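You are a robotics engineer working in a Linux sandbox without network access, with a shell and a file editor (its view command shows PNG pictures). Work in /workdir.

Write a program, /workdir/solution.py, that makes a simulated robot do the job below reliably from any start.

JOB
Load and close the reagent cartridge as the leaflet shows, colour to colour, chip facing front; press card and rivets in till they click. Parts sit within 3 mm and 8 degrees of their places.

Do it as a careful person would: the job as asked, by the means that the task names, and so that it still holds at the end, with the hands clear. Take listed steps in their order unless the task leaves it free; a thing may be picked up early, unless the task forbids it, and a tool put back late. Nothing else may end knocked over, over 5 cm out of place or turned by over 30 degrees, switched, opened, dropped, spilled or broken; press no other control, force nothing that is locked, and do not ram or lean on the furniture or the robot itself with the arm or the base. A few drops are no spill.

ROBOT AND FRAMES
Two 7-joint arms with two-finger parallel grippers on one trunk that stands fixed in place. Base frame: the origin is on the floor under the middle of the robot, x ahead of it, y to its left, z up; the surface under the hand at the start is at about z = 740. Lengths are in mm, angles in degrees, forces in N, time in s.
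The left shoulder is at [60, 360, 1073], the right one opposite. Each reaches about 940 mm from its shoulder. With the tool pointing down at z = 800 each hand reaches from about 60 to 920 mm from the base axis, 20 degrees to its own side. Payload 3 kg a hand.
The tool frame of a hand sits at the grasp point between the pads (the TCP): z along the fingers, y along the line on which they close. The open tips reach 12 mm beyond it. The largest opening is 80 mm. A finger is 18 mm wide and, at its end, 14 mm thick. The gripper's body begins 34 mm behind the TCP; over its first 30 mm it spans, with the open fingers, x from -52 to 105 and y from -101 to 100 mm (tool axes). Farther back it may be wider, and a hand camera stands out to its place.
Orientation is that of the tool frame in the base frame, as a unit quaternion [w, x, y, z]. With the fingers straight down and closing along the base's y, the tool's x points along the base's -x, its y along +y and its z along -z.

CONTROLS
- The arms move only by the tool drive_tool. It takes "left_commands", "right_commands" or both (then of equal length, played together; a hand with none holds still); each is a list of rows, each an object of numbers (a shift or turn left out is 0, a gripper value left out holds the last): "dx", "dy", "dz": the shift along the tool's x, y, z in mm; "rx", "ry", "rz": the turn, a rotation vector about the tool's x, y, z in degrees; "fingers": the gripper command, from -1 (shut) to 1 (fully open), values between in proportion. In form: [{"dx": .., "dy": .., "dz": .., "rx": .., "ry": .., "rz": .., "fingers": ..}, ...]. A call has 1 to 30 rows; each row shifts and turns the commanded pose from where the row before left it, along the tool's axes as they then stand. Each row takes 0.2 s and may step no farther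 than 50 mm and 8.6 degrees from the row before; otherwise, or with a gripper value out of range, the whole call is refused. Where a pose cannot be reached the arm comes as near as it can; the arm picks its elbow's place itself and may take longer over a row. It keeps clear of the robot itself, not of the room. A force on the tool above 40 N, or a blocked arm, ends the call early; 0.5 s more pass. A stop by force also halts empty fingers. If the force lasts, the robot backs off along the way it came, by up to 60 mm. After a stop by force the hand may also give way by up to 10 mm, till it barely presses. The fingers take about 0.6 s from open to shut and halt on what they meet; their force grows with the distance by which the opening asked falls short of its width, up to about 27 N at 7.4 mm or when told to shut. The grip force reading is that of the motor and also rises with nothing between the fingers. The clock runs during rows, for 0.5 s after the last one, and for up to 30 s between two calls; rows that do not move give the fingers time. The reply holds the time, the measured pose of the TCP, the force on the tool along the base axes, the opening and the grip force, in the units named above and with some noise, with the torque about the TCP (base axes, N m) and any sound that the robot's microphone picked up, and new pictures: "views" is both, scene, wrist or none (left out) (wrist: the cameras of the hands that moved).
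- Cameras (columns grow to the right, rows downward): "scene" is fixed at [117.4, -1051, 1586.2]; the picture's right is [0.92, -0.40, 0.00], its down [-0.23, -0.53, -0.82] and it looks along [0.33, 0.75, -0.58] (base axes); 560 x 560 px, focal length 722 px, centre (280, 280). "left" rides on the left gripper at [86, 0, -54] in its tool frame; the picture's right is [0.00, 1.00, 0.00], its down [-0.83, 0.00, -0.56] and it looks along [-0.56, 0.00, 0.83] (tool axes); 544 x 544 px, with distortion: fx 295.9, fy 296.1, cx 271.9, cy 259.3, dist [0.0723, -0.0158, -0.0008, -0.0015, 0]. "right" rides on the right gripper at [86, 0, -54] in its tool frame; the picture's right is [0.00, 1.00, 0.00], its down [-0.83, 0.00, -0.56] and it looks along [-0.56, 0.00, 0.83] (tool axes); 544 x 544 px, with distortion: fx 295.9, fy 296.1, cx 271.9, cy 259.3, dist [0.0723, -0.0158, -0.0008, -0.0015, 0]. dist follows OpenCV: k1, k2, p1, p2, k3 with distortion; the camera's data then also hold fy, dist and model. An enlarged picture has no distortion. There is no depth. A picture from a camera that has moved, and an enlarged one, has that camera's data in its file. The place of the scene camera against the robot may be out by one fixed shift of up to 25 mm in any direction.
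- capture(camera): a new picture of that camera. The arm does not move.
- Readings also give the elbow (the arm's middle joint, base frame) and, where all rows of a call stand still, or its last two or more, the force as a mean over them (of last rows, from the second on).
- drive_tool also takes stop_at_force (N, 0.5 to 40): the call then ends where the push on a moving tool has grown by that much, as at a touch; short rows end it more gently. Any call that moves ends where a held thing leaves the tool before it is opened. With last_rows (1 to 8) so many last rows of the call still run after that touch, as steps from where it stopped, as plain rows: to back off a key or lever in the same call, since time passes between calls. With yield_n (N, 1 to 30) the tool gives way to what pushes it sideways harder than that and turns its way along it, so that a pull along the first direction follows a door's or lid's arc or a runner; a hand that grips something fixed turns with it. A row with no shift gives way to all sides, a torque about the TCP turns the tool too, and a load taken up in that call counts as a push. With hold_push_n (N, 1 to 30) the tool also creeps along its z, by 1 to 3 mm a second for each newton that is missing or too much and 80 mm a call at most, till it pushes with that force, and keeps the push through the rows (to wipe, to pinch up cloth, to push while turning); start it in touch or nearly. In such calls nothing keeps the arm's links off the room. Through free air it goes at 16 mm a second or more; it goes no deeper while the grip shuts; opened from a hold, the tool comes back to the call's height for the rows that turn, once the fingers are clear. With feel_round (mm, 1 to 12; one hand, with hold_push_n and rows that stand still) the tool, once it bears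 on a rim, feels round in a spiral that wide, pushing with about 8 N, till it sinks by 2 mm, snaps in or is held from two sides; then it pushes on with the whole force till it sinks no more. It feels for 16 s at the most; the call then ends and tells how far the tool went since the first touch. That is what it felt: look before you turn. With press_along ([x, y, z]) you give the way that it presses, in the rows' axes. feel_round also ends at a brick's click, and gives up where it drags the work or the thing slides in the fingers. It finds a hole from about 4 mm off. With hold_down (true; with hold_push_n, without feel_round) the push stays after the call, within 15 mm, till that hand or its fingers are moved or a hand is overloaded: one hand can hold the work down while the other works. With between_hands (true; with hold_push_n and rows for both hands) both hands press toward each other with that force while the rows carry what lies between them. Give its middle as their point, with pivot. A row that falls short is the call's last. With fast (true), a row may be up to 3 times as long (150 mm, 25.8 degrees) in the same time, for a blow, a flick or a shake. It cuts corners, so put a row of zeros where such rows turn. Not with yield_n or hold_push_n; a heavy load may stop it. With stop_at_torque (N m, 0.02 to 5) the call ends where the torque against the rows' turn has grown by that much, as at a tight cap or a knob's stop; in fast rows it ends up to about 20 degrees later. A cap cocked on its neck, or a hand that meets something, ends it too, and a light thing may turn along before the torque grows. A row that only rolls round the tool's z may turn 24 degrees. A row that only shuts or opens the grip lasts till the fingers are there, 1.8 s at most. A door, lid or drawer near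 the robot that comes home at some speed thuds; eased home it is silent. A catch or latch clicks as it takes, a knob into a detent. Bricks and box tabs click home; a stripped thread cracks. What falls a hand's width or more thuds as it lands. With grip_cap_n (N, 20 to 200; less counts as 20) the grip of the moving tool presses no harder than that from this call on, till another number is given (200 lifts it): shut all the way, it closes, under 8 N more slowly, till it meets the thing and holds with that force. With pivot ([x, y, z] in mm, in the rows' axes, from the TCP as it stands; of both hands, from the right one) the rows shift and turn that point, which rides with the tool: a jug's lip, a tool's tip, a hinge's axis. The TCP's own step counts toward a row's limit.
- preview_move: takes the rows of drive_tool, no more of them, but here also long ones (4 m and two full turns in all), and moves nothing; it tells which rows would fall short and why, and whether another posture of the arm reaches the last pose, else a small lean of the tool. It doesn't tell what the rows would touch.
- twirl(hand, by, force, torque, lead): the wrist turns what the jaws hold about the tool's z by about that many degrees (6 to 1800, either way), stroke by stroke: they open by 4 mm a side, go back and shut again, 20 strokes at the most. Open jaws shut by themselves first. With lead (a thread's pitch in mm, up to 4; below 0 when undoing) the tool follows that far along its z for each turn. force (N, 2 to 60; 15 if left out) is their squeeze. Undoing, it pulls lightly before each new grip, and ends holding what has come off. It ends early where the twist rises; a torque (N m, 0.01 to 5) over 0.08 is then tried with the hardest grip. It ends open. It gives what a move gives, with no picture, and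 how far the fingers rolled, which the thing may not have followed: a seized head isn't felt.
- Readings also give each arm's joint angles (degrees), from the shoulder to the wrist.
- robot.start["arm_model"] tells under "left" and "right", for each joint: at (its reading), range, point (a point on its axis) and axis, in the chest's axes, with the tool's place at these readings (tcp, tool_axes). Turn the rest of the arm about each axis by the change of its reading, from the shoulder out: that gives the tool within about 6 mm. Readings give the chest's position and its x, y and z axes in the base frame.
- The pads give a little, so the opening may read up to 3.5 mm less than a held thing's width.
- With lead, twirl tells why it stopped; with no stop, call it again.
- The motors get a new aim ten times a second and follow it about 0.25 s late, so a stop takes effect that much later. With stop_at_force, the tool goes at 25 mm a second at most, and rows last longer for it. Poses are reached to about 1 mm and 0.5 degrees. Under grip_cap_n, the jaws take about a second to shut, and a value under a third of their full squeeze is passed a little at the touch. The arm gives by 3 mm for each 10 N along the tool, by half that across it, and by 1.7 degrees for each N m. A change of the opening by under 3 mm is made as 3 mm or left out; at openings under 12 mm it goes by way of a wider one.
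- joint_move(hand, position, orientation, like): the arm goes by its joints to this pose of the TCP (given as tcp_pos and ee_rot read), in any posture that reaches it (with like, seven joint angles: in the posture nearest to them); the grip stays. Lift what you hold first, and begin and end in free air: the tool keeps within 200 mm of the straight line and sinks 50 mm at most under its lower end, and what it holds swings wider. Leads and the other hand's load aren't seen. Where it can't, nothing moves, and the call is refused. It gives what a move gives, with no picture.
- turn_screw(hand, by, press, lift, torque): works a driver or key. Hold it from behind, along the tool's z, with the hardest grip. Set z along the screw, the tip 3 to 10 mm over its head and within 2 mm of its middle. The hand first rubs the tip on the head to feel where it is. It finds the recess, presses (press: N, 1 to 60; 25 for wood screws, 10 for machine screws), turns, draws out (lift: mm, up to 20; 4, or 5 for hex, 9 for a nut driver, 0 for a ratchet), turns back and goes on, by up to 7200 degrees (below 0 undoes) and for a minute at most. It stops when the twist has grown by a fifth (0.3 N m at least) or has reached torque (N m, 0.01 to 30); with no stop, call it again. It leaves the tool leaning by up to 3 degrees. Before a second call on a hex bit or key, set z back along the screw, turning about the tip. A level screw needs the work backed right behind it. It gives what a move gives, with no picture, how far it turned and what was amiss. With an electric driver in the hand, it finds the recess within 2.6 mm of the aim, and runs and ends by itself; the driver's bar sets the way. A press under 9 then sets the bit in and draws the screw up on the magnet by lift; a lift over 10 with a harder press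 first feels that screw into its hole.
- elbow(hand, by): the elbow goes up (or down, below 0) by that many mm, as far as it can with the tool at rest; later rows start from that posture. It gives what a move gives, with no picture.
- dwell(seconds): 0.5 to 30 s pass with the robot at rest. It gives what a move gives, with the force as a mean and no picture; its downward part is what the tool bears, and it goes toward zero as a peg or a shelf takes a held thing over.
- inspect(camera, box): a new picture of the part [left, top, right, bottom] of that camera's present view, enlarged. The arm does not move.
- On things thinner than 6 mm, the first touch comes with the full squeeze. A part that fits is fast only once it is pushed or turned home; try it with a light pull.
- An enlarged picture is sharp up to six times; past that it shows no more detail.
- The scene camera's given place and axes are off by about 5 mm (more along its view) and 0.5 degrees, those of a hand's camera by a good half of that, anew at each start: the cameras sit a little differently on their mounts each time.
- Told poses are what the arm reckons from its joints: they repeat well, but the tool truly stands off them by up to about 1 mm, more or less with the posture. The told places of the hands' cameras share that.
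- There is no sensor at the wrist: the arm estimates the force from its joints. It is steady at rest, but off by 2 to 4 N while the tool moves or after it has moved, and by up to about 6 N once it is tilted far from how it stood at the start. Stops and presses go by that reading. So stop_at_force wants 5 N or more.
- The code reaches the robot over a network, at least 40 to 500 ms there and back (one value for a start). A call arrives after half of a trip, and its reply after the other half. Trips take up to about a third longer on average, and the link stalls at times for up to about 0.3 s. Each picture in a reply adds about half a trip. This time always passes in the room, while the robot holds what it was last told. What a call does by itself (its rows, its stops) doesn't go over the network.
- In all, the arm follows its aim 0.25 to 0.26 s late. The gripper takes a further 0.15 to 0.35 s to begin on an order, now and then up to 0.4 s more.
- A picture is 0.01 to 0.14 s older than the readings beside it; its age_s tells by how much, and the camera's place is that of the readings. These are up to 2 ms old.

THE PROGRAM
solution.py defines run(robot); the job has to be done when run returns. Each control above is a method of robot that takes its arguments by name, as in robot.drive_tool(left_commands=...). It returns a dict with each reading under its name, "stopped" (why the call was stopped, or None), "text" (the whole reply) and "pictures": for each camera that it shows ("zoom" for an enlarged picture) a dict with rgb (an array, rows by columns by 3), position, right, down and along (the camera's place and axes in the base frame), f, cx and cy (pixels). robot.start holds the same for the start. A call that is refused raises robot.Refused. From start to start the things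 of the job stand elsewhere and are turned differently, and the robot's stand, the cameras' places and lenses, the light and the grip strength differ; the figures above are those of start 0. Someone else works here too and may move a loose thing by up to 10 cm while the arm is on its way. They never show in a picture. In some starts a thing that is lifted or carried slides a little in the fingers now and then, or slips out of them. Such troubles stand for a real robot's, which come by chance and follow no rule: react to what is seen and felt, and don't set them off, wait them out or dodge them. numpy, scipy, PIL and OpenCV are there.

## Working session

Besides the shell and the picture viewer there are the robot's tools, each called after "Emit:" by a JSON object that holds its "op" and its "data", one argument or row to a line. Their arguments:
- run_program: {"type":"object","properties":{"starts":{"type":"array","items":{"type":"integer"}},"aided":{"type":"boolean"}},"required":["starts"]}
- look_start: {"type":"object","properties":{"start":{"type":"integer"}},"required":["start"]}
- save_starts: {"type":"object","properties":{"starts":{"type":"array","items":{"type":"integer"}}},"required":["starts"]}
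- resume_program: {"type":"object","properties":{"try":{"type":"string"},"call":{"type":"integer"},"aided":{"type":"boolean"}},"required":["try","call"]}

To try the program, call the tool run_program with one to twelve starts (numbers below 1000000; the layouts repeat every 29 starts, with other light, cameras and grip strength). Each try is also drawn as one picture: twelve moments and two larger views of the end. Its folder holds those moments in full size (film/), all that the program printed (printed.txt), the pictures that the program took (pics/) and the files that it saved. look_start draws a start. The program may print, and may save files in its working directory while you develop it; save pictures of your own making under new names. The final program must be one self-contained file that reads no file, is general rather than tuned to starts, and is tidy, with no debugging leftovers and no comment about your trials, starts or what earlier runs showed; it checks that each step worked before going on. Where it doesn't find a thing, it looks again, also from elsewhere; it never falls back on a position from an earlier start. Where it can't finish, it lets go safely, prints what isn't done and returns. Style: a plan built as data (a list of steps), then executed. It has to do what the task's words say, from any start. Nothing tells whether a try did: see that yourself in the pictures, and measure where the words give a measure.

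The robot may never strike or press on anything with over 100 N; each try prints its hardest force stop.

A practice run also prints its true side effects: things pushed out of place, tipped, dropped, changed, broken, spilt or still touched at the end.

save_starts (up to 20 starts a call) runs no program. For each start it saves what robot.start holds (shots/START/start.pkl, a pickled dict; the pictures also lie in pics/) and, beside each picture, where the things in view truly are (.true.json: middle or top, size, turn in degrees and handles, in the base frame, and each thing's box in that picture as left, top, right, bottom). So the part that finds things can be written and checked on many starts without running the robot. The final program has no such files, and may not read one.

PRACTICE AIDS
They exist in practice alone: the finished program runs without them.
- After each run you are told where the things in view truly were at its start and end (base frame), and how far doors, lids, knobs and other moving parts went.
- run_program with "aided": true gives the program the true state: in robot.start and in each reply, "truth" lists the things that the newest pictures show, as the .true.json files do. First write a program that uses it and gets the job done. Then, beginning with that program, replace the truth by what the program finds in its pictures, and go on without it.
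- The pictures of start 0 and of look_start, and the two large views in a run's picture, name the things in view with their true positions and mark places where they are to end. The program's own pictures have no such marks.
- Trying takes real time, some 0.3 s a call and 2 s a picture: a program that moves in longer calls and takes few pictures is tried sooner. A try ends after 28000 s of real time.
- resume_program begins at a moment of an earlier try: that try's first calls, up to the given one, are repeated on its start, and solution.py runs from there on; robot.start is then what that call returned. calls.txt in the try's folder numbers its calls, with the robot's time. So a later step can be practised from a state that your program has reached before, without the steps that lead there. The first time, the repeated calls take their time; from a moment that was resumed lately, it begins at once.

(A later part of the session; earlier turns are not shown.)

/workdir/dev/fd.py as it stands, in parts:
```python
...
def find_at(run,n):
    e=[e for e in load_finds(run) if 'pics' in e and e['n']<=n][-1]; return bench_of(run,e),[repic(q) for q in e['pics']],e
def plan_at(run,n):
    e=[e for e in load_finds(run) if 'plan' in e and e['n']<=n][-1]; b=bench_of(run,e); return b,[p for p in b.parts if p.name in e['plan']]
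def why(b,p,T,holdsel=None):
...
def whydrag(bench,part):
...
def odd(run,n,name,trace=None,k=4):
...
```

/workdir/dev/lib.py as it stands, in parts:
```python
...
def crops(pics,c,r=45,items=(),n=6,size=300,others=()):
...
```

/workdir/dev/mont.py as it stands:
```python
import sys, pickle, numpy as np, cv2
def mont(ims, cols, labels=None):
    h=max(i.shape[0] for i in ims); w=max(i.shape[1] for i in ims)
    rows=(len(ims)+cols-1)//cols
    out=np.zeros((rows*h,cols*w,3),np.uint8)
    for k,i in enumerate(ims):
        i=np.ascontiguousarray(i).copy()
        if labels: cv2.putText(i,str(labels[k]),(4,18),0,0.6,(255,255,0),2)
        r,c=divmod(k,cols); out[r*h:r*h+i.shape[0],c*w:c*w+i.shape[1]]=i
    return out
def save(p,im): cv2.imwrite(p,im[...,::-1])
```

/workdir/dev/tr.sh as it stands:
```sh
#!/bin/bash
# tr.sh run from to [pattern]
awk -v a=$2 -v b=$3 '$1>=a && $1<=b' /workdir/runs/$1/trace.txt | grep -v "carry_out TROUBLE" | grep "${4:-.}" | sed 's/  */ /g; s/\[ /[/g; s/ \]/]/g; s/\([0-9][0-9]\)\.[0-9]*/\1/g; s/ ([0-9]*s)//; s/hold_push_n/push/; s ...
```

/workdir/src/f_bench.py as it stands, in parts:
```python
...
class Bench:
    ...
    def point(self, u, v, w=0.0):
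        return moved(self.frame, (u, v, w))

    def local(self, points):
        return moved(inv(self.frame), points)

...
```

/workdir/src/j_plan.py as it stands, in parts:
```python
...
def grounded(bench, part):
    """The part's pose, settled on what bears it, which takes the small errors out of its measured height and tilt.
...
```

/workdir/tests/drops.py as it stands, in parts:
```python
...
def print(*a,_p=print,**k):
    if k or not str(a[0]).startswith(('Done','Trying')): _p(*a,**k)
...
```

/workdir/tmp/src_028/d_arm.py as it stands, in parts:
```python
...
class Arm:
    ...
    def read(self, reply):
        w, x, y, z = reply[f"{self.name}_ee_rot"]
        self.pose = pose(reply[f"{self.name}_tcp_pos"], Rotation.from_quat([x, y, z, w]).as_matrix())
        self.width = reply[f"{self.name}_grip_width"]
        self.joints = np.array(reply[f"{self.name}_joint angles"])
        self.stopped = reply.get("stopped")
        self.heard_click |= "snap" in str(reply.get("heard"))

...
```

```bash
cd /workdir && export OMP_NUM_THREADS=1 OPENBLAS_NUM_THREADS=1; W=150 dev/tr.sh 029_start33 597 713 | grep -v " fit " | awk '!s[$0]++' | head -30; cat > tmp/v.py <<'E'
exec(open('/workdir/dev/lib.py').read()); exec(open('/workdir/dev/fd.py').read())
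rows=[]
for run,n,c in (('029_start86',367,(-23,-60,5)),('029_start33',602,(-90,-70,5)),('029_start37',389,(129,-10,26)),('029_start43',390,(-50,-60,20))):
    b,pics,e=find_at(run,n)
    print(run,[ (x[0],b.local(x[1]).round()) for x in e['truth'][-1][1] if 'card' in x[0] or 'brown' in x[0] or 'tube' in x[0]])
    rows.append(np.hstack(crops(pics,b.point(*c),60,n=4,size=280)))
cv2.imwrite('tmp/a.png',np.vstack(rows)[...,::-1])
E
python3 tmp/v.py
```

```text
 597 . [drag] {} [-68 -65 24] F [-2.1, 1.5, 4.3] w 0.0 
 602 find_parts 2 pics; [(library tube, [-101 -90 5.2] t87)] doubt []
 602 DRAG library tube left c26 [-101 -90 5.7] t88 [-85 -90 5.7] t88
 607 . [drag] {} [-78 -63 26] F [-0.7, 1.6, 1.8] w 0.0 touch
 608 . [drag] {} [-62 -64 25] F [-2.4, 2.4, 4.8] w 0.0 
 613 find_parts 2 pics; [(library tube, [-89 -92 5.7] t87)] doubt []
 613 DRAG library tube left c34 [-89 -92 6.9] t87 [-73 -92 6.9] t87
 618 . [drag] {} [-64 -66 26] F [-0.1, -2.0, 1.6] w 0.0 touch
 619 . [drag] {} [-49 -67 25] F [-3.5, 1.8, 5.2] w 0.1 
 624 find_parts 2 pics; [(library tube, [-81 -89 5.3] t87)] doubt []
 624 DRAG library tube left c42 [-81 -89 5.7] t88 [-97 -89 5.7] t88
 629 . [drag] {} [-57 -64 25] F [-0.4, -1.5, 1.8] w 0.0 touch
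 630 . [drag] {} [-73 -63 25] F [2.1, -1.2, 4.2] w 0.0 
 635 find_parts 2 pics; [(library tube, [-88 -90 5.6] t87)] doubt []
 635 DRAG library tube left c50 [-89 -90 5.7] t88 [-105 -90 5.7] t88
 640 . [drag] {} [-66 -64 26] F [0.0, -1.1, 1.1] w 0.0 touch
 641 . [drag] {} [-80 -63 26] F [1.3, 0.0, 4.5] w 0.0 
 646 find_parts 2 pics; [(library tube, [-97 -89 5.] t87)] doubt []
 646 DRAG library tube left c58 [-97 -89 5.7] t88 [-113 -89 5.7] t88
 651 . [drag] {} [-73 -64 26] F [-0.4, 0.4, 1.7] w 0.0 touch
 652 . [drag] {} [-89 -62 26] F [2.0, -0.9, 4.0] w 0.0 
 658 find_parts 2 pics; [(library tube, [-106 -90 5.2] t87)] doubt []
 658 DRAG library tube left c66 [-106 -90 6.8] t87 [-90 -90 6.8] t87
 663 . [drag] {} [-83 -64 25] F [0.2, 1.1, 1.6] w 0.0 touch
 664 . [drag] {} [-67 -63 25] F [-4.0, 4.8, 5.3] w 0.2 
 669 find_parts 2 pics; [(library tube, [-99 -90 5.2] t88)] doubt []
 669 DRAG library tube left c74 [-99 -90 5.7] t88 [-83 -90 5.7] t88
 674 . [drag] {} [-77 -62 26] F [-0.2, 0.1, 0.8] w 0.0 touch
 675 . [drag] {} [-60 -64 25] F [-4.9, 2.0, 7.7] w 0.0 
 680 find_parts 2 pics; [(library tube, [-91 -90 5.5] t87)] doubt []
029_start86 [('brown reagent vial', array([ 95., -27.,  33.])), ('white pooled library tube', array([-89., -34.,  38.])), ('green chip card', array([-24., -57.,   6.]))]
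029_start33 [('brown reagent vial', array([ 95., -26.,  33.])), ('white pooled library tube', array([-88., -72.,   7.])), ('green chip card', array([-42., -38.,  39.]))]
029_start37 [('brown reagent vial', array([130.,  -8.,  26.])), ('white pooled library tube', array([-245.,   54.,    6.])), ('green chip card', array([-265.,  -94.,   18.]))]
029_start43 [('brown reagent vial', array([ 95., -26.,  32.])), ('white pooled library tube', array([-179.,  -95.,   24.])), ('green chip card', array([-105., -130.,    6.]))]
```

View /workdir/tmp/a.png

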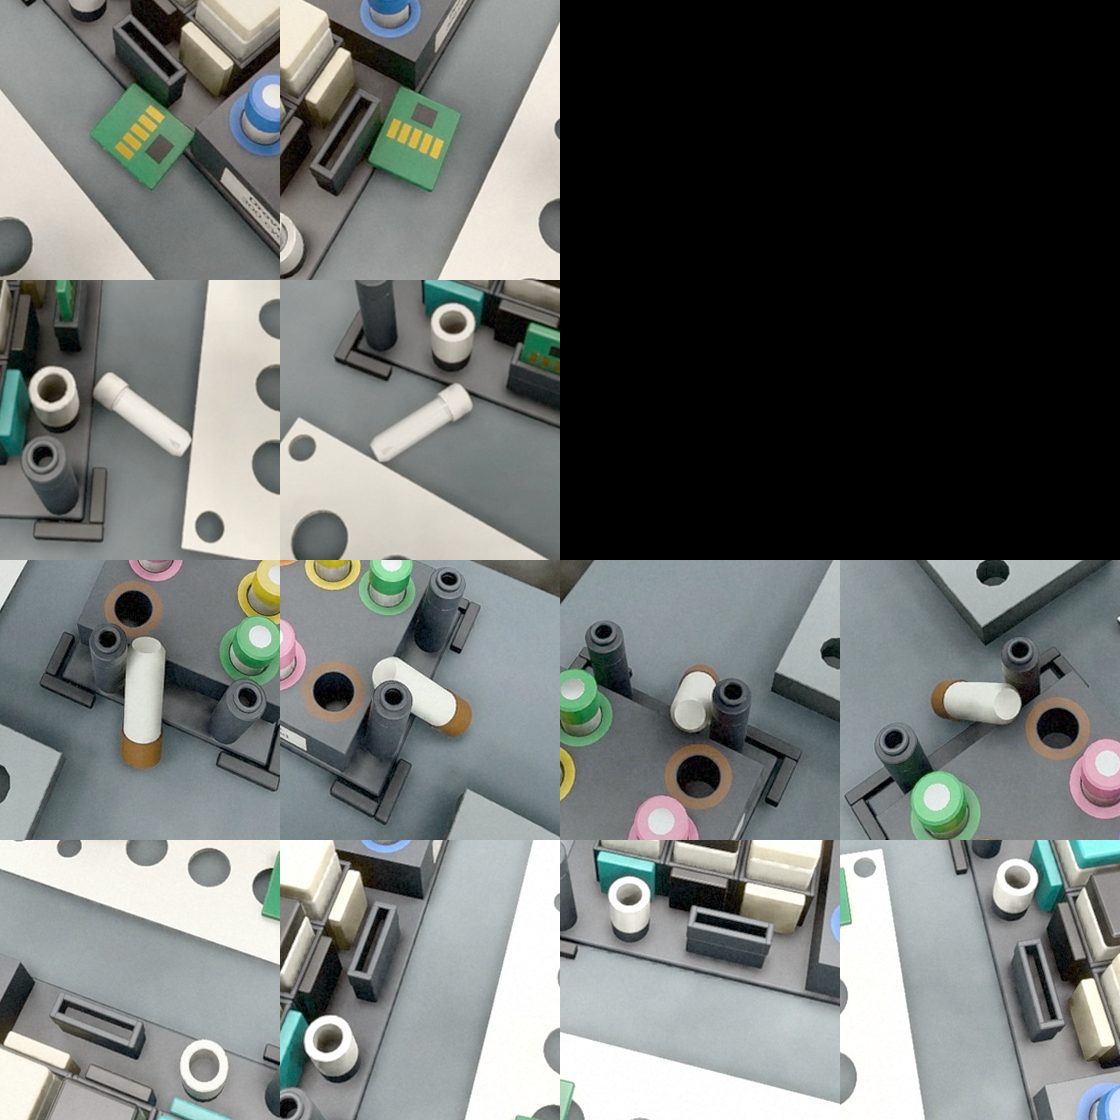

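```bash
cd /workdir && export OMP_NUM_THREADS=1 OPENBLAS_NUM_THREADS=1; cat src/d_arm.py; cat > tmp/v.py <<'E'
exec(open('/workdir/dev/lib.py').read()); exec(open('/workdir/dev/fd.py').read())
for run,n in (('029_start86',362),('029_start33',592)):
    b,ps=plan_at(run,n); p=ps[0]; print(run,p.name,[a.name for a in b.hands],b.frame[:3,3])
    why(b,p,grounded(b,p)); whydrag(b,p)
E
python3 tmp/v.py
```

```text
# ---------------------------------------------------------------- arms

ROW_KEYS = ("dx", "dy", "dz", "rx", "ry", "rz", "fingers")
GRIP_FORCE = 20.0        # N; the parts are of thin plastic


def tool_heading(tool):
    """The hand's turn about the upright, 0 with the camera toward the robot."""
    return np.degrees(np.arctan2(-tool[..., 0, 1], tool[..., 1, 1]))


def line(start, end, step):
    """Poses from the start to the end, each within one row of the one before."""
    distance, turned_by = gap(start, end)
    count = int(max(distance / step, turned_by / 8.4)) + 1
    return [between(start, end, (index + 1) / count) for index in range(count)]


class Arm:
    """One arm with its gripper and camera."""

    def __init__(self, robot, name):
        self.robot, self.name = robot, name
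        start, model = robot.start, robot.start["arm_model"][name]
        chest = pose(start["chest position"], np.transpose(start["chest axes"]))
        self.joint_points = moved(chest, model["point"])
        self.joint_axes = unit(np.array(model["axis"]) @ chest[:3, :3].T)
        self.zero_joints, self.limits = np.array(model["at"]), np.array(model["range"]).T
        self.zero_tool = chest @ pose(model["tcp"], Rotation.from_matrix(np.transpose(model["tool_axes"])).as_matrix())
        self.shoulder = self.joint_points[0]
        self.heard_click = False         # since it was last cleared
        self.read(start)
        self.aim, self.opening = self.pose, 80.0
        self.mount = inv(pose(self.pose[:3, 3], self.zero_tool[:3, :3])) @ camera_pose(start["pictures"][name])
        self.lens = start["pictures"][name]
        self.correction = np.eye(4)      # of the camera's told pose, in its own axes
        self.frame = None                # the cartridge's pose as this arm reckons it
        self.parked = False

    def read(self, reply):
        w, x, y, z = reply[f"{self.name}_ee_rot"]
        self.pose = pose(reply[f"{self.name}_tcp_pos"], Rotation.from_quat([x, y, z, w]).as_matrix())
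        self.width = reply[f"{self.name}_grip_width"]
        self.joints = np.array(reply[f"{self.name}_joint angles"])
        self.stopped = reply.get("stopped")
        self.heard_click |= "snap" in str(reply.get("heard"))

    @property
    def is_loaded(self):
        return self.opening == 0 and self.width > 1.5 and "left the tool" not in str(self.stopped)

    def is_at(self, target):
        distance, turned_by = gap(self.pose, target)
        return distance < 4 and turned_by < 2

    def kinematics(self, joints):
        """For rows of joint angles: the tool's poses, and a point and the direction of each joint's axis."""
        axes, origin = np.tile(np.eye(3), (len(joints), 1, 1)), 0
        points, directions = [], []
        for point, axis, turns in zip(self.joint_points, self.joint_axes, np.radians(joints - self.zero_joints).T):
            points.append(origin + axes @ point)
            directions.append(axes @ axis)
            cross, turns = np.cross(np.eye(3), axis), turns[:, None, None]
            axes = axes @ (np.eye(3) + np.sin(turns) * cross + (1 - np.cos(turns)) * (cross @ cross))
            origin = points[-1] - axes @ point
        links = np.tile(np.eye(4), (len(joints), 1, 1))
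        links[:, :3, :3], links[:, :3, 3] = axes, origin
        return links @ self.zero_tool, np.stack(points, 1), np.stack(directions, 1)

    def bearing(self, tools):
        """The direction of the tool as seen from the shoulder."""
        return heading((tools[..., :3, 3] - self.shoulder).T)

    def roll(self, tools):
        """The last joint's angle if the tool pointed down."""
        middle = self.limits[:, 6].mean()
        roll = np.sign(self.joint_axes[6, 2]) * (tool_heading(tools) - self.bearing(tools))
        return (roll - middle + 180) % 360 - 180 + middle

    def upright(self, position, roll):
        """The pose with the fingers straight down and the last joint at that angle, or near its limit."""
        roll = np.clip(roll, *(self.limits[:, 6] + [8, -8]))
        turned_by = self.bearing(pose(position)) + np.sign(self.joint_axes[6, 2]) * roll
        return pose(position) @ turn("z", turned_by) @ FINGERS_DOWN

    def route(self, target, step):
        """Poses, a row apart, that lead to the target, with the fingers down for any long way or turn."""
        first, last = self.roll(self.aim), self.roll(target)
        first += 360 * np.round((self.joints[6] - first) / 360)
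        distance, turned_by = gap(self.aim, target)
        corners = [self.aim, target]
        if distance > 150 or turned_by > 40 or abs(last - first) > 60:
            count = 2 + int(abs(last - first) / 60)
            places = np.linspace(self.aim[:3, 3], target[:3, 3], count)
            corners[1:1] = map(self.upright, places, np.linspace(first, last, count))
        return np.array([self.aim] + [tool for a, b in zip(corners, corners[1:]) for tool in line(a, b, step)])

    def drawn_in(self, tools):
        """The poses, drawn toward the shoulder by as much as they would overstretch the arm."""
        elbow, wrist = self.joint_points[3:5]
        longest = norm(elbow - self.shoulder) + norm(wrist - elbow) - 6
        *aside, back = moved(inv(self.zero_tool), wrist)
        way = tools[:, :3, 3] + back * tools[:, :3, 2] - self.shoulder
        length = np.hypot((way * tools[:, :3, 2]).sum(1), norm(np.cross(way, tools[:, :3, 2]), axis=1) - norm(aside))
        tools = tools.copy()
        tools[:, :2, 3] -= 1.1 * np.maximum(length - longest, 0)[:, None] * unit(way[:, :2])
        return tools

    def postures(self, tools):
        """For each pose: the joint angles, how awkward they are (inf: out of reach), and points of the forearm."""
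        joints = np.tile([0.0, 25, 0, 110, 0, 45, 0], (len(tools), 1))
        joints[:, 0] = self.bearing(tools) * np.sign(self.joint_axes[0, 2])
        joints[:, 6] = self.roll(tools)
        low, high = self.limits
        for _ in range(22):
            reached, points, directions = self.kinematics(joints)
            shifts = (tools[:, :3, 3] - reached[:, :3, 3]) / 300
            turns = np.cross(reached[:, :3, :3], tools[:, :3, :3], axis=1).sum(2) / 2
            error = np.c_[shifts, turns]
            size = norm(error, axis=1)
            error *= np.minimum(1, 0.3 / (size + 1e-9))[:, None]
            columns = np.concatenate([np.cross(directions, reached[:, None, :3, 3] - points) / 300, directions], 2)
            ease = np.radians(np.maximum(low + 25 - joints, 0) - np.maximum(joints - high + 25, 0)) * 0.3
            ease[:, 2] -= 0.04 * np.radians(joints[:, 2])
            wanted = error - np.einsum("nji,nj->ni", columns, ease)
            gram = columns.transpose(0, 2, 1) @ columns + 2e-3 * np.eye(6)
            joints = joints + np.degrees(ease + (columns @ np.linalg.solve(gram, wanted[..., None]))[..., 0])
            joints = np.clip(joints, low, high)
        room = np.minimum(joints - low, high - joints)
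        room[:, 3] = np.minimum(room[:, 3] + 5, joints[:, 3] - 36)
        awkward = (np.maximum(1 - room / 35, 0) ** 2).sum(1) * 3 + (joints[:, 2] / 70) ** 2
        awkward[(size > 0.01) | (room.min(1) < 6)] = np.inf
        shares = np.linspace(0, 1, 6)[None, :, None]
        return joints, awkward, points[:, 4:5] * (1 - shares) + points[:, 3:4] * shares

    def call(self, rows, **options):
        """Play rows. The robot's own aim drifts from the one kept here, so that is drawn toward the reading."""
        for first in range(0, len(rows), 30):
            self.read(self.robot.drive_tool(**{f"{self.name}_commands": rows[first:first + 30]}, **options))
            if self.stopped:
                break
        distance, turned_by = gap(self.aim, self.pose)
        astray = self.stopped or distance > 1.5 or turned_by > 1
        self.aim = between(self.aim, self.pose, 1 if astray else 0.4)
        self.parked = False

    def drive(self, *targets, step=40.0, **options):
        """Go along straight lines through the poses; None is a short pause."""
        rows = []
        for target in targets:
            for onward in [self.aim] if target is None else line(self.aim, target, step):
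                change, self.aim = inv(self.aim) @ onward, onward
                numbers = [*change[:3, 3], *rotation_vector(change[:3, :3]), self.opening / 40 - 1]
                rows.append(dict(zip(ROW_KEYS, map(float, numbers))))
        self.call(rows, **options)

    def feel(self, target, force=8.0, step=4.0):
        """Go slowly to the pose, or till something is touched; tells how far short the tool stayed."""
        self.drive(target, step=step, stop_at_force=force)
        return gap(self.pose, target)[0]

    def pushing(self, force):
        """The options of a call that pushes straight down, whichever way the tool leans."""
        return {"hold_push_n": float(force), "press_along": (-self.pose[2, :3]).tolist()}

    def press(self, force, rows=6, **options):
        self.call([{}] * rows, **self.pushing(force), **options)
        self.aim = self.pose

    def rise(self, height):
        """Go straight up to that height. The first step is long: after a push the robot's aim lies deep."""
        for _ in range(3):
            if height - self.pose[2, 3] > 3:
                self.drive(raised(self.aim, height - self.aim[2, 3]), step=49)

    def set_opening(self, opening):
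        self.opening = float(np.clip(opening, 0, 80))
        self.call([{"fingers": self.opening / 40 - 1}], grip_cap_n=GRIP_FORCE)

    def jump(self, target, joints):
        """Go by the joints to the pose, in about that posture; tells whether the robot found a way."""
        x, y, z, w = Rotation.from_matrix(target[:3, :3]).as_quat().tolist()
        try:
            self.read(self.robot.joint_move(hand=self.name, position=target[:3, 3].tolist(),
                                            orientation=[w, x, y, z], like=joints.tolist()))
        except self.robot.Refused:
            return False
        self.aim, self.parked = self.pose, False
        return True

    def unwind(self, height):
        """Straight moves can wind the shoulder's joints up against each other; undo that, staying above that height.

        If it cannot be done on the spot, the upper arm is first stood nearly upright, where those joints turn freely.
        """
        joints = self.postures(self.aim[None])[0][0]
        if abs(joints - self.joints)[:3].max() < 50:
            return
        sag = self.pose[2, 3] - self.kinematics(np.linspace(self.joints, joints, 9))[0][:, 2, 3].min()
        self.rise(height + np.clip(sag, 0, 50) + 10)
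        if not self.jump(self.aim, self.postures(self.aim[None])[0][0]):
            for twist in np.linspace(np.clip(self.joints[0], -135, 135), 0, 4):
                joints = np.array([twist, np.copysign(10, self.joints[1]), -twist, 120, 0, 60, self.joints[6]])
                self.jump(self.kinematics(joints[None])[0][0], joints)

    def picture(self, target=None, radius=None):
        """A picture of the ball of that radius about the target, or of all that the camera sees."""
        size = self.lens["rgb"].shape[0]
        half, middle = size / 2, np.full(2, size / 2)
        if target is not None:
            point = moved(inv(self.pose @ self.mount @ self.correction), target)
            flat = point[:2] / point[2]
            half = np.clip(self.lens["f"] * radius * norm(point) / point[2] ** 2, size / 12, size / 2)
            middle = flat * (1 + self.lens["dist"][0] * (flat @ flat)) * self.lens["f"] + [self.lens["cx"], self.lens["cy"]]
        side = 2 * int(half)
        left, top = np.clip(middle - side / 2, 0, size - side).astype(int).tolist()
        reply = self.robot.inspect(camera=self.name, box=[left, top, left + side, top + side])
        return Picture(reply["pictures"]["zoom"], self)
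029_start86 chip card ['right', 'left'] [ 669.73 -438.61  747.33]
g7 -20.7@[54 0 18] ; g9 -10.0@[ 12 -27 53] ; g11 -21.4@[54 0 18] ; g13 -22.0@[54 0 18] ; g15 -9.8@[-60 14 54] ; g17 -14.6@[-94 14 54] ; g19 -6.4@[-26 14 54] ; g21 -6.5@[ 68 -27 53] ; g23 -6.4@[-26 14 54] ; g25 -6.5@[ 68 -27 53] 
[-21.74 -44.87   8.56] [-40.7  -60.19   4.24] 88.46210340744649
inside [(array([-0., -0.,  2.]), np.float64(-0.2)), (array([-42., -38.,  16.]), np.float64(-0.1)), (array([ -0., -72.,  -4.]), np.float64(0.3))]
[0 0 0 0 0 0 0 0 0 1 1 1 1 1 1 0 0 0 0 0 0 0 0 0 0 1 0 0 0 0 0 0]
tips 0
029_start33 library tube ['right', 'left'] [ 681.58 -163.97  747.25]
g2 -69.2@[ 0 -72 -4] ; g3 -36.8@[-60 12 18] ; g4 -34.4@[ 0 -72 -4] ; g5 -37.3@[-60 12 18] ; g6 -17.4@[-26 14 54] ; g7 -16.9@[-26 14 54] ; g8 -21.0@[-60 12 18] ; g9 -7.0@[-121 -40  30] ; g10 -7.4@[-121 -40  30] ; g11 -7.0@[-121 -40  30] ; g12 -16.7@[-26 14 54] ; g13 -7.5@[-121 -40  30] ; g14 -6.4@[-121 -40  30] ; g15 -7.0@[-121 -40  30] ; g16 -7.4@[-121 -40  30] ; g17 -7.0@[-121 -40  30] ; g18 -15.7@[-60 14 54] ; g19 -7.5@[-121 -40  30] ; g20 -6.4@[-121 -40  30] ; g21 -7.1@[-121 -40  30] ; g22 -7.4@[-121 -40  30] ; g23 -7.1@[-121 -40  30] ; g24 -15.8@[-26 14 54] ; g25 -7.5@[-121 -40  30] ; g26 
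[-84.55 -55.31  13.45] [-107.14  -89.06    5.72] 88.10378099113106
inside [(array([0., 0., 2.]), np.float64(-1.0)), (array([ -14., -152.,    2.]), np.float64(-0.5)), (array([  0., -72.,  -4.]), np.float64(0.0))]
[1 0 0 0 0 0 0 0 0 0 0 0 0 0 0 0 1 0 0 0 0 0 0 0 0 0 0 0 0 0 0 0]
tips 0
```

```bash
cd /workdir && export OMP_NUM_THREADS=1 OPENBLAS_NUM_THREADS=1; W=140 dev/tr.sh 029_start43 360 880 | grep -v " fit \| sure \|find_parts.*None" | awk '!s[$0]++' | head -70; cat > tmp/v.py <<'E'
exec(open('/workdir/dev/lib.py').read()); exec(open('/workdir/dev/fd.py').read())
im=odd('029_start37',389,'brown vial')
cv2.imwrite('tmp/a.png',im[...,::-1])
E
python3 tmp/v.py
```

```text
 360 DROP chip card 9/17 [-65 -84 77]
 360 aim TROUBLE a move was stopped: the held thing left the tool
 390 CLOSELY chip card None
 491 find_parts 34 pics; [(chip card, [-105 -148 9.] t92)] doubt [chip card]
 495 MOVE library tube left c1.5 grip 0 tilt 0 0 from [-178 -95 2.] t0.4 SEAT
 503 DROP library tube 7/13 [-87 -36 99]
 503 aim TROUBLE a move was stopped: the held thing left the tool
 509 find_parts 2 pics; [(library tube, [-108 -75 0.5] t0.3)] doubt []
 509 MOVE library tube right c1.9 grip 0 tilt 0 0 from [-108 -75 0.2] t0.0 SEAT
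 520 grip tube [0. -0. 0.2] [0. -0.1 0.] q 0.73
 522 lower True err [-0.3 -0.2 0.8] w 12
 526 misfit [1.4 0.4 0.5]
 526 MOVE chip card right c9.6 grip 10 tilt 48 42 from [-104 -111 6.5] t90 SEAT
 536 grip card [-2.1 -0. 3.1] [-0. -3.7 0.] q 0.60 0.83 0.55 0.69 0.60 0.83 0.42 0.50 0.59 0.41
 536 replan c6.3 SEAT
 538 grip card [-0.1 -0. 0.] [-0. -0.1 0.] q 0.84
 540 lower True err [-0.3 -0.1 2.5] w 29
 546 find_parts 2 pics; [(chip card, [-41 -35 41] t178)] doubt [chip card]
 567 find_parts 10 pics; [(chip card, [-42 -37 27] t5.1)] doubt [chip card]
 571 misfit [1.2 5.4 179]
 571 MOVE chip card left c2.5 grip 1 tilt 5 0 from [-41 -37 24] t4.8 SEAT
 581 grip card [-0.1 -0. -0.] [-0.1 -0. -0.1] q 0.75
 583 . [lower] {} [-41 -38 62] F [-0.4, 0.1, 0.2] w 3.5 touch
 584 . [lower] {push: 10} [-41 -38 62] F [-3.9, 2.5, 9.5] w 3.5 
 584 lower True err [-0.5 0.3 3.9] w 3.5
 591 find_parts 2 pics; [(chip card, [-144 -51 4.4] t1.5)] doubt [chip card]
 606 unwind right [6 14 -54 113 13 60 47] [-46 8 0 113 0 59 55]
 615 find_parts 10 pics; [(chip card, [-158 -61 5.] t89)] doubt [chip card]
 619 misfit [111 -10 91]
 619 DRAG chip card left c13 [-148 -26 5.9] t90 [-163 -20 5.9] t90
 623 . [drag] {} [-151 -47 20] F [-1.3, -1.0, 1.0] w 0.0 touch
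 624 . [drag] {} [-166 -40 17] F [-2.7, -1.9, -0.6] w 0.0 
 629 find_parts 2 pics; [(chip card, [-158 -23 -0.1] t87)] doubt [chip card]
 633 MOVE chip card right c12 grip 12 tilt 48 42 from [-157 -22 2.2] t90 SEAT
 645 grip card [-0.5 0.1 0.5] [-0.2 -0.4 0.2] q 0.76
 647 lower True err [0.6 0. -0.3] w 29
 653 find_parts 2 pics; [(chip card, [-41 -37 46] t177)] doubt [chip card]
 657 misfit [0.2 -4.1 178]
 657 MOVE chip card right c4.3 grip 0 tilt 1 0 from [-41 -37 15] t0.6 SEAT
 666 grip card [-0.3 0.1 -0.1] [-0.2 -0.2 0.2] q 0.75
 668 . [lower] {} [-44 -36 62] F [2.2, 1.1, -1.1] w 3.5 touch
 668 lower True err [-0.7 1.1 3.8] w 3.5
 674 find_parts 2 pics; [(chip card, [-41 -38 42] t0.3)] doubt [chip card]
 707 CLOSELY chip card [-32 -37 58] t147
 707 misfit [0.1 46 232]
 707 DRAG chip card left c25 [-32 -37 57] t147 [-32 -167 57] t147
 711 . [drag] {} [-44 -38 78] F [-2.1, -1.5, -0.1] w 0.0 touch
 712 . [drag] {} [-45 -125 75] F [-0.5, 0.4, -0.9] w 0.0 
 713 . [drag] {} [-46 -170 76] F [1.1, -1.8, -1.7] w 0.0 
 728 unwind left [-15 21 66 117 -23 56 -39] [46 9 0 118 0 53 -55]
 744 CLOSELY chip card None
 763 unwind right [4 14 -52 113 12 60 47] [-46 9 0 113 0 59 55]
 874 CLOSELY chip card None
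029_start37 389 brown vial 4 30+0s [] -> False true [array([130.,  -8.,  26.])]
```

```bash
cd /workdir && export OMP_NUM_THREADS=1 OPENBLAS_NUM_THREADS=1; W=140 dev/tr.sh 029_start43 491 707 "sure\|spot_check CARD"; cat > tmp/v.py <<'E'
exec(open('/workdir/dev/lib.py').read()); exec(open('/workdir/dev/fd.py').read())
run='029_start43'
rows=[]
for n in (366,546,567,591,653,674):
    b,pics,e=find_at(run,n)
    t=[x for x in e['truth'][-1][1] if 'card' in x[0]]
    print(n,[(b.local(x[1]).round(1),x[2:]) for x in t])
    rows.append(np.hstack(crops(pics[-10:],t[0][1] if t else b.point(-42,-38,40),35,n=2,size=280)))
cv2.imwrite('tmp/a.png',np.vstack([np.hstack(rows[i:i+2]) for i in (0,2,4)])[...,::-1])
E
python3 tmp/v.py; head -30 tests/trace.py | cut -c1-260
```

```text
 495 sure [(50, 0.91), (49, 0.85), (35, 0.6), (28, 0.58)]
 520 fit measure_seat CARTRIDGE shown 0.07 q 0.87 [-0.5 1.1 -0.1] [-0. -0. -0.1]
 529 fit spot_check CARD shown 1.00 q 0.95 [-1.4 -0.4 -0.3] [0. 0. 0.3]
 538 fit measure_seat CARTRIDGE shown 0.31 q 0.91 [-0.2 0.2 -0.1] [-0. -0. 0.1]
 550 sure [(-2, 0.3), (-4, 0.27), (-4, 0.26), (-8, 0.23)]
 571 sure [(32, 0.83), (32, 0.82), (25, 0.66), (25, 0.65)]
 574 fit spot_check CARD shown 0.60 q 0.96 [2.9 0.4 0.1] [0.2 0. -0.1]
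 581 fit measure_seat CARTRIDGE shown 0.08 q 0.85 [-0.5 -0.5 -0.1] [-0. -0. -0.]
 595 sure [(-20, 0.23), (-21, 0.24), (-21, 0.22), (-28, 0.17)]
 619 sure [(62, 0.9), (62, 0.89), (44, 0.63), (42, 0.62)]
 622 fit spot_check CARD shown 0.75 q 0.94 [0.2 -0.3 -0.] [0.1 0.4 0.8]
 633 sure [(68, 0.94), (68, 0.94), (51, 0.67), (50, 0.66)]
 638 fit spot_check CARD shown 1.00 q 0.96 [-1.7 -0.5 -0.1] [0. 0. 0.2]
 645 fit measure_seat CARTRIDGE shown 0.34 q 0.92 [-0.2 -0.8 -0.4] [-0. 0. 0.1]
 657 sure [(23, 0.74), (23, 0.74), (20, 0.63), (9, 0.46)]
 660 fit spot_check CARD shown 0.77 q 0.97 [-3.5 0.3 0.1] [-0.1 -0. 0.4]
 666 fit measure_seat CARTRIDGE shown 0.21 q 0.86 [-1. 0.2 -0.1] [-0. 0. -0.1]
 678 sure [(3, 0.41), (2, 0.4), (1, 0.4), (-4, 0.37)]
 707 sure [(58, 0.81), (47, 0.9), (46, 0.9), (37, 0.64)]
366 [(array([-105.4, -129.9,    5.6]), ())]
546 [(array([-42.3, -38.6,  45.7]), ())]
567 [(array([-42.3, -38.6,  45.7]), ())]
591 [(array([-154.6,  -44.6,    5.6]), ())]
653 [(array([-42.2, -37.6,  37.7]), ())]
674 [(array([-42.2, -37.6,  42.7]), ())]
# dev tail: logs calls into trace.txt and fits into fits.pkl
import pickle as _pk, time as _t, functools as _ft
_LOG=open('trace.txt','w'); _FITS=open('fits.pkl','wb'); _S={'b':None,'n':0,'t0':_t.time(),'ctx':[]}
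np.set_printoptions(precision=1,suppress=True,linewidth=200)
def _log(*a): print('%4d'%_S['n'],*a,file=_LOG,flush=True)
def _loc(T):
    b=_S['b']; return 'None' if T is None else '%s t%.1f'%(b.local(T[:3,3]),angle(T[:3,2],UP))
def _safe(f,*a,**k):
    try: f(*a,**k)
    except Exception as e: _log('HOOK ERROR',repr(e))
def _wrap(name,after=None,before=None):
    f=globals()[name]
    @_ft.wraps(f)
    def g(*a,**k):
        if before: _safe(before,*a,**k)
        _S['ctx'].append(name)
        try: r=f(*a,**k)
        except Trouble as e: _log(name,'TROUBLE',e); raise
        finally: _S['ctx'].pop()
        if after: _safe(after,r,*a,**k)
        return r
    globals()[name]=g
_B=Bench.__init__
def _init(s,robot,parts):
    class R:
        def __getattr__(_,k):
            v=getattr(robot,k)
            if k in ('start','Refused'): return v
            def call(**kw):
                _S['n']+=1
```

View /workdir/tmp/a.png

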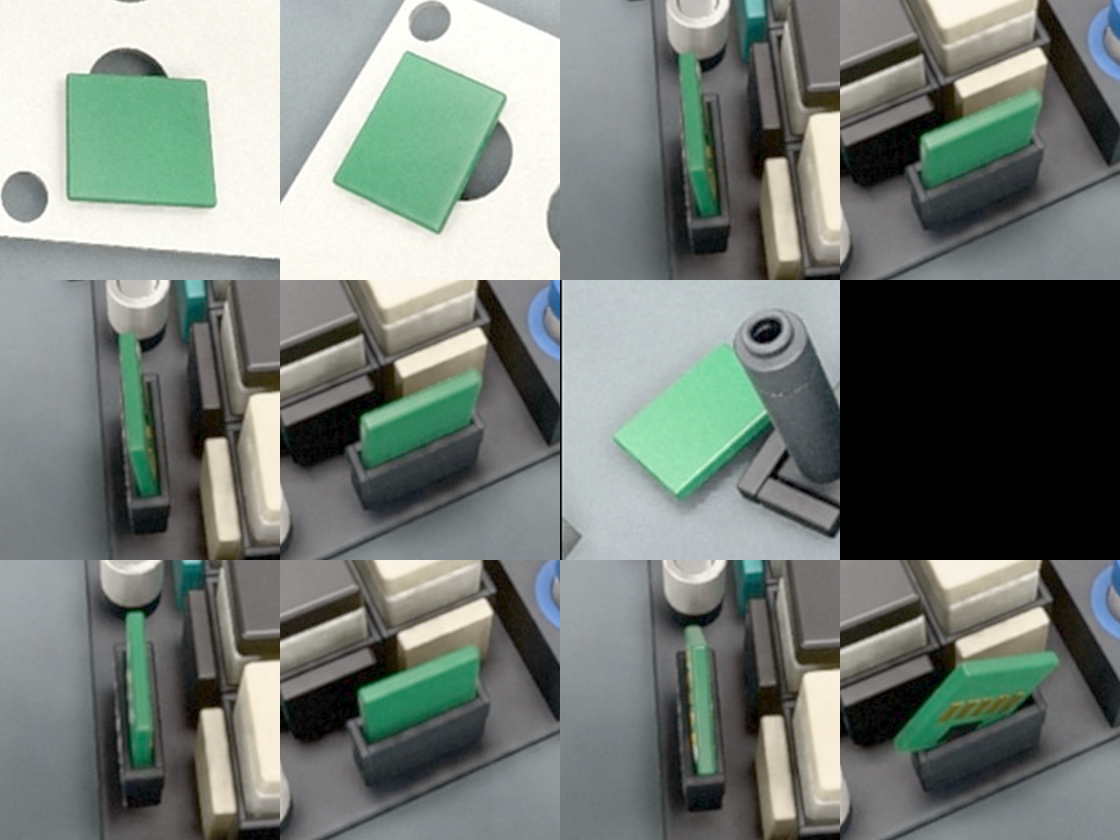

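```bash
cd /workdir && cp -r src tmp/src_029 && cat src/e_vision.py && sed -n 95,187p src/b_shapes.py
```

```text
# ---------------------------------------------------------------- pictures

def camera_pose(data):
    axes = np.transpose([data["right"], data["down"], data["along"]])
    return pose(data["position"], Rotation.from_matrix(axes).as_matrix())


def sample(image, pixels):
    pixels = pixels.astype("f4")
    return cv2.remap(image, pixels[..., 0], pixels[..., 1], cv2.INTER_LINEAR, borderMode=cv2.BORDER_REPLICATE)


class Picture:
    """A picture without distortion, and where it was taken from."""

    def __init__(self, data, arm=None):
        self.arm, self.told, self.rgb = arm, camera_pose(data), data["rgb"]
        self.f, self.middle = data["f"], np.array([data["cx"], data["cy"]])
        if np.any(data.get("dist", 0)):
            lens = np.array([[self.f, 0, data["cx"]], [0, data["fy"], data["cy"]], [0, 0, 1]])
            self.rgb = cv2.undistort(self.rgb, lens, np.array(data["dist"]))
        self.size = np.array(self.rgb.shape[1::-1])
        self.tool = self.told @ inv(arm.mount) if arm else None
        self.opening = arm.width if arm else None
        self.fingers = fingers(self.tool, arm.width) if arm else []

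    @property
    def camera(self):
        return self.told @ self.arm.correction if self.arm else self.told

    @property
    def eye(self):
        return self.camera[:3, 3]

    def project(self, points):
        """Pixels of points, and how many pixels a millimetre covers there."""
        local = (points - self.eye) @ self.camera[:3, :3]
        scale = self.f / np.maximum(local[..., 2], 1e-3)
        return local[..., :2] * scale[..., None] + self.middle, scale

    def shows(self, points, border=3):
        pixels = self.project(points)[0]
        return ((pixels > border) & (pixels < self.size - 1 - border)).all(-1)

    @cached_property
    def tones(self):
        """The picture with its dark parts spread out."""
        return cv2.GaussianBlur(np.sqrt(self.rgb.astype("f4") + 12) * 16, (0, 0), 0.8)

    @cached_property
    def grain(self):
        """The change of tone from pixel to pixel where there is no edge."""
        tones = self.tones[::3]
        return 0.25 + float(np.median(norm(tones[:, 2:] - tones[:, :-2], axis=2))) / 2

    def find_edges(self, points, normals, reach):
        """How far each edge lies from its point along the normal (mm), and how clear it is (0 to 1).

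        The outline is first shifted as a whole, so that a point does not settle on a neighbouring edge.
        """
        if not len(points):
            return np.zeros((2, 0))
        pixels, scales = self.project(points)
        scale = float(np.median(scales))
        across = normals @ self.camera[:3, :2]
        stretch = norm(across, axis=1) / scales
        across = unit(across)
        stride = max(0.5, scale / 12)
        count = int(np.ceil(max(reach * scale, 2) / stride))
        steps = np.arange(-count - 3, count + 4)
        lines = pixels[:, None] + stride * steps[:, None] * across[:, None]
        along = across[:, None, ::-1] * [1, -1] * max(1, 0.35 * scale)
        before, middle, after = (sample(self.tones, lines + side * along) for side in (-1, 0, 1))
        profile = (before + middle + after) / 3
        slope = norm(profile[:, 4:] - profile[:, :-4], axis=2) / (4 * stride)
        slant = norm(after - before, axis=2)[:, 2:-2] / (2 * max(1, 0.35 * scale))
        peaks = (slope[:, 1:-1] >= slope[:, 2:]) & (slope[:, 1:-1] > slope[:, :-2])
        sharp = np.maximum(slope - 0.7 * slant - np.percentile(slope, 10, axis=1)[:, None] * (count > 8), 0)[:, 1:-1]
        clear = sharp ** 2 / (sharp ** 2 + (1.5 * self.grain) ** 2)
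        merit = peaks * clear * (1 + 0.15 * np.log1p(sharp / self.grain))

        rows = np.arange(len(points))
        blurred = cv2.GaussianBlur(merit.astype("f4"), (0, 1), max(1.0, count / 6), borderType=cv2.BORDER_CONSTANT)
        grid = np.linspace(-count, count, 15)
        shifts = np.array([(x, y) for x in grid for y in grid if x * x + y * y <= count ** 2])
        places = np.rint(across @ shifts.T).astype(int).clip(-count, count)
        votes = blurred[rows[:, None], places + count].sum(0) * (1 - 0.2 * (shifts ** 2).sum(1) / count ** 2)
        window = np.exp(-0.5 * ((steps[3:-3] - places[:, [votes.argmax()]]) / max(2.0, count / 3)) ** 2)
        best = (merit * window).argmax(1)
        left, top, right = (slope[rows, best + side] for side in (0, 1, 2))
        fine = np.clip(0.5 * (left - right) / np.minimum(left - 2 * top + right, -1e-6), -0.5, 0.5)
        return (best - count + fine) * stride * stretch, (peaks * clear)[rows, best]

    def outline(self, shape, matrix, others):
        """The part of a shape's outline that this picture can show."""
        points, normals, owners = shape.outline(matrix, self.eye)
        seen = self.shows(points)
        seen[seen] = ~hidden(points[seen], self.eye, others + self.fingers)
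        return points[seen], normals[seen], owners[seen]


def robust_solve(rows, offsets, weights, tolerances, information, pull):
    """Least squares with a prior, in which stray edges count little."""
    change = np.zeros(rows.shape[1])
    for slack in (6, 3, 1.5, 1, 1):
        misfit = (rows @ change - offsets) / (slack * tolerances)
        weight = weights / (1 + misfit ** 2) ** 2 / (2 * tolerances) ** 2
        change = np.linalg.solve(rows.T @ (weight[:, None] * rows) + information, rows.T @ (weight * offsets) + pull)
    return change


def pose_change(start, end, pivot):
    """The small shift and turn that take the start to the end, about a point that rides with them."""
    turned_by = np.radians(rotation_vector(end[:3, :3] @ start[:3, :3].T))
    return np.r_[moved(end, pivot) - moved(start, pivot), turned_by]


def spread(shifts, turns, axes=np.eye(3)):
    """The information matrix of a pose that is known to so many mm along and degrees about the axes."""
    both = np.kron(np.eye(2), axes)
    return both @ np.diag(np.r_[shifts, np.radians(turns)] ** -2.0) @ both.T


@dataclass
class Fit:
    """A fitted pose; for each picture, the share of the outline that it can show and the share of that found."""
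    pose: np.ndarray
    shown: np.ndarray
    found: np.ndarray
    evidence: float      # outline points that were found, less those that were missed

    @property
    def quality(self):
        return float(self.found @ self.shown / (self.shown.sum() + 0.1))


def fit(shape, guess, pictures, prior, others=(), reaches=(4, 2, 1, 0.6), slack=0.4, pivot=None, anchor=None):
    """Lay a shape on the edges of the pictures. Each picture may be out of place by about slack."""
    pivot = shape.centre if pivot is None else pivot
    anchor = guess if anchor is None else anchor
    current, drifts = guess, np.zeros((len(pictures), 3))
    information = np.eye(6 + drifts.size) / slack ** 2
    information[:6, :6] = prior
    shown, found = np.zeros((2, len(pictures)))
    for reach in reaches:
        centre, pieces = moved(current, pivot), []
        shown[:] = found[:] = 0
        for index, picture in enumerate(pictures):
            points, normals, _ = picture.outline(shape, shift(*drifts[index]) @ current, list(others))
            if len(points) < 6:
                continue
            offsets, clear = picture.find_edges(points, normals, reach)
            rows = np.zeros((len(points), len(information)))
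            rows[:, :3] = rows[:, 6 + 3 * index:9 + 3 * index] = normals
            rows[:, 3:6] = np.cross(points - centre, normals)
            tolerance = np.hypot(0.2 + reach / 8, 0.4 / picture.project(centre)[1])
            pieces.append((rows, offsets, clear, np.full(len(points), tolerance), np.full(len(points), index)))
        if not pieces:
            break
        rows, offsets, clear, tolerances, source = map(np.concatenate, zip(*pieces))
        pull = -information @ np.r_[pose_change(anchor, current, pivot), drifts.ravel()]
        change = robust_solve(rows, offsets, clear, tolerances, information, pull)
        current, drifts = nudged(current, change[:6], centre), drifts + change[6:].reshape(-1, 3)
        agreement = clear * np.exp(-0.5 * ((rows @ change - offsets) / tolerances) ** 2)
        shown = np.bincount(source, minlength=len(pictures)).astype(float)
        found = np.bincount(source, agreement, len(pictures)) / np.maximum(shown, 1)
    whole = [max(len(shape.outline(current, picture.eye)[0]), 1) for picture in pictures]
    return Fit(current, shown / whole, found, float(shown @ (found - 0.4)))
    """Points about that far apart on the outside of the solids."""
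    points = np.concatenate([solid.skin(spacing) for solid in solids])
    for solid in solids:
        normals, offsets = solid.faces
        points = points[(points @ normals.T - offsets).max(1) > -0.3 * spacing]
    return points[np.unique(np.floor(points / (0.6 * spacing)), axis=0, return_index=True)[1]]


def turned(profile, paint=None, x=0.0, y=0.0):
    """A body of revolution about an upright axis; the profile lists (radius, height)."""
    return Solid(np.concatenate([radius * circle(32) + [x, y, z] for radius, z in profile]), paint)


@dataclass
class Mark:
    """A line on a face. It shows where its face looks at the eye and its wall does not."""
    points: np.ndarray
    tangents: np.ndarray
    face: np.ndarray
    walls: np.ndarray = None


def ring(x, y, z, radius, hole=False):
    spokes = circle(int(np.clip(4 * radius, 16, 40)))
    return Mark(radius * spokes + [x, y, z], np.cross(UP, spokes), UP, -spokes if hole else None)


def stroke(start, end, face, count=8):
    points = np.linspace(start, end, 2 * count + 1)[1::2]
    return Mark(points, np.tile(unit(points[-1] - points[0]), (count, 1)), np.array(face, float))


def hidden(points, eye, solids):
    """Whether any of the solids lies between each point and the eye."""
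    covered = np.zeros(len(points), bool)
    if len(points) and solids:
        middle = points.mean(0)
        sight = unit(eye - middle)
        offsets = np.array([solid.centre for solid in solids]) - middle
        aside = norm(offsets - np.maximum(offsets @ sight, 0)[:, None] * sight, axis=1)
        spread = norm(points - middle, axis=1).max()
        for solid, distance in zip(solids, aside):
            if distance < solid.radius + spread:
                covered |= solid.hides(points, eye)
    return covered


@dataclass(eq=False)
class Shape:
    """Solids and marks that move together. Solids without paint only hide things and stand in the way."""
    solids: list
    marks: list = field(default_factory=list)
    spacing: float = 2.0

    def at(self, matrix):
        return [solid.at(matrix) for solid in self.solids]

    @cached_property
    def corners(self):
        return np.concatenate([solid.corners for solid in self.solids])

    @cached_property
    def centre(self):
        return (self.corners.min(0) + self.corners.max(0)) / 2

    @cached_property
    def radius(self):
        return norm(self.corners - self.centre, axis=1).max()

    @cached_property
    def skin(self):
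        return skin(self.solids, max(3, self.radius / 10))

    def outline(self, matrix, eye, spacing=None):
        """The edges seen from the eye: points, their normals across the line of sight, and the solid of each."""
        eye = moved(inv(matrix), eye)
        pieces = []
        for index, solid in enumerate(self.solids):
            if solid.paint:
                points, normals = solid.silhouette(eye, spacing or self.spacing)
                seen = ~hidden(points, eye, self.solids[:index] + self.solids[index + 1:])
                pieces.append(np.c_[points, normals, np.full(len(points), index)][seen])
        lines = [np.zeros((0, 7))]
        for mark in self.marks:
            sight = unit(eye - mark.points)
            seen = sight @ mark.face > 0.25
            if mark.walls is not None:
                seen &= (sight * mark.walls).sum(1) < 0
            lines.append(np.c_[mark.points, unit(np.cross(mark.tangents, sight)), np.full(len(sight), -1)][seen])
        lines = np.concatenate(lines)
        lines = lines[~hidden(lines[:, :3] + 0.5 * unit(eye - lines[:, :3]), eye, self.solids)]
        edges = np.concatenate(pieces + [lines[::int(np.ceil((spacing or self.spacing) / self.spacing))]])
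        return moved(matrix, edges[:, :3]), edges[:, 3:6] @ matrix[:3, :3].T, edges[:, 6].astype(int)
```

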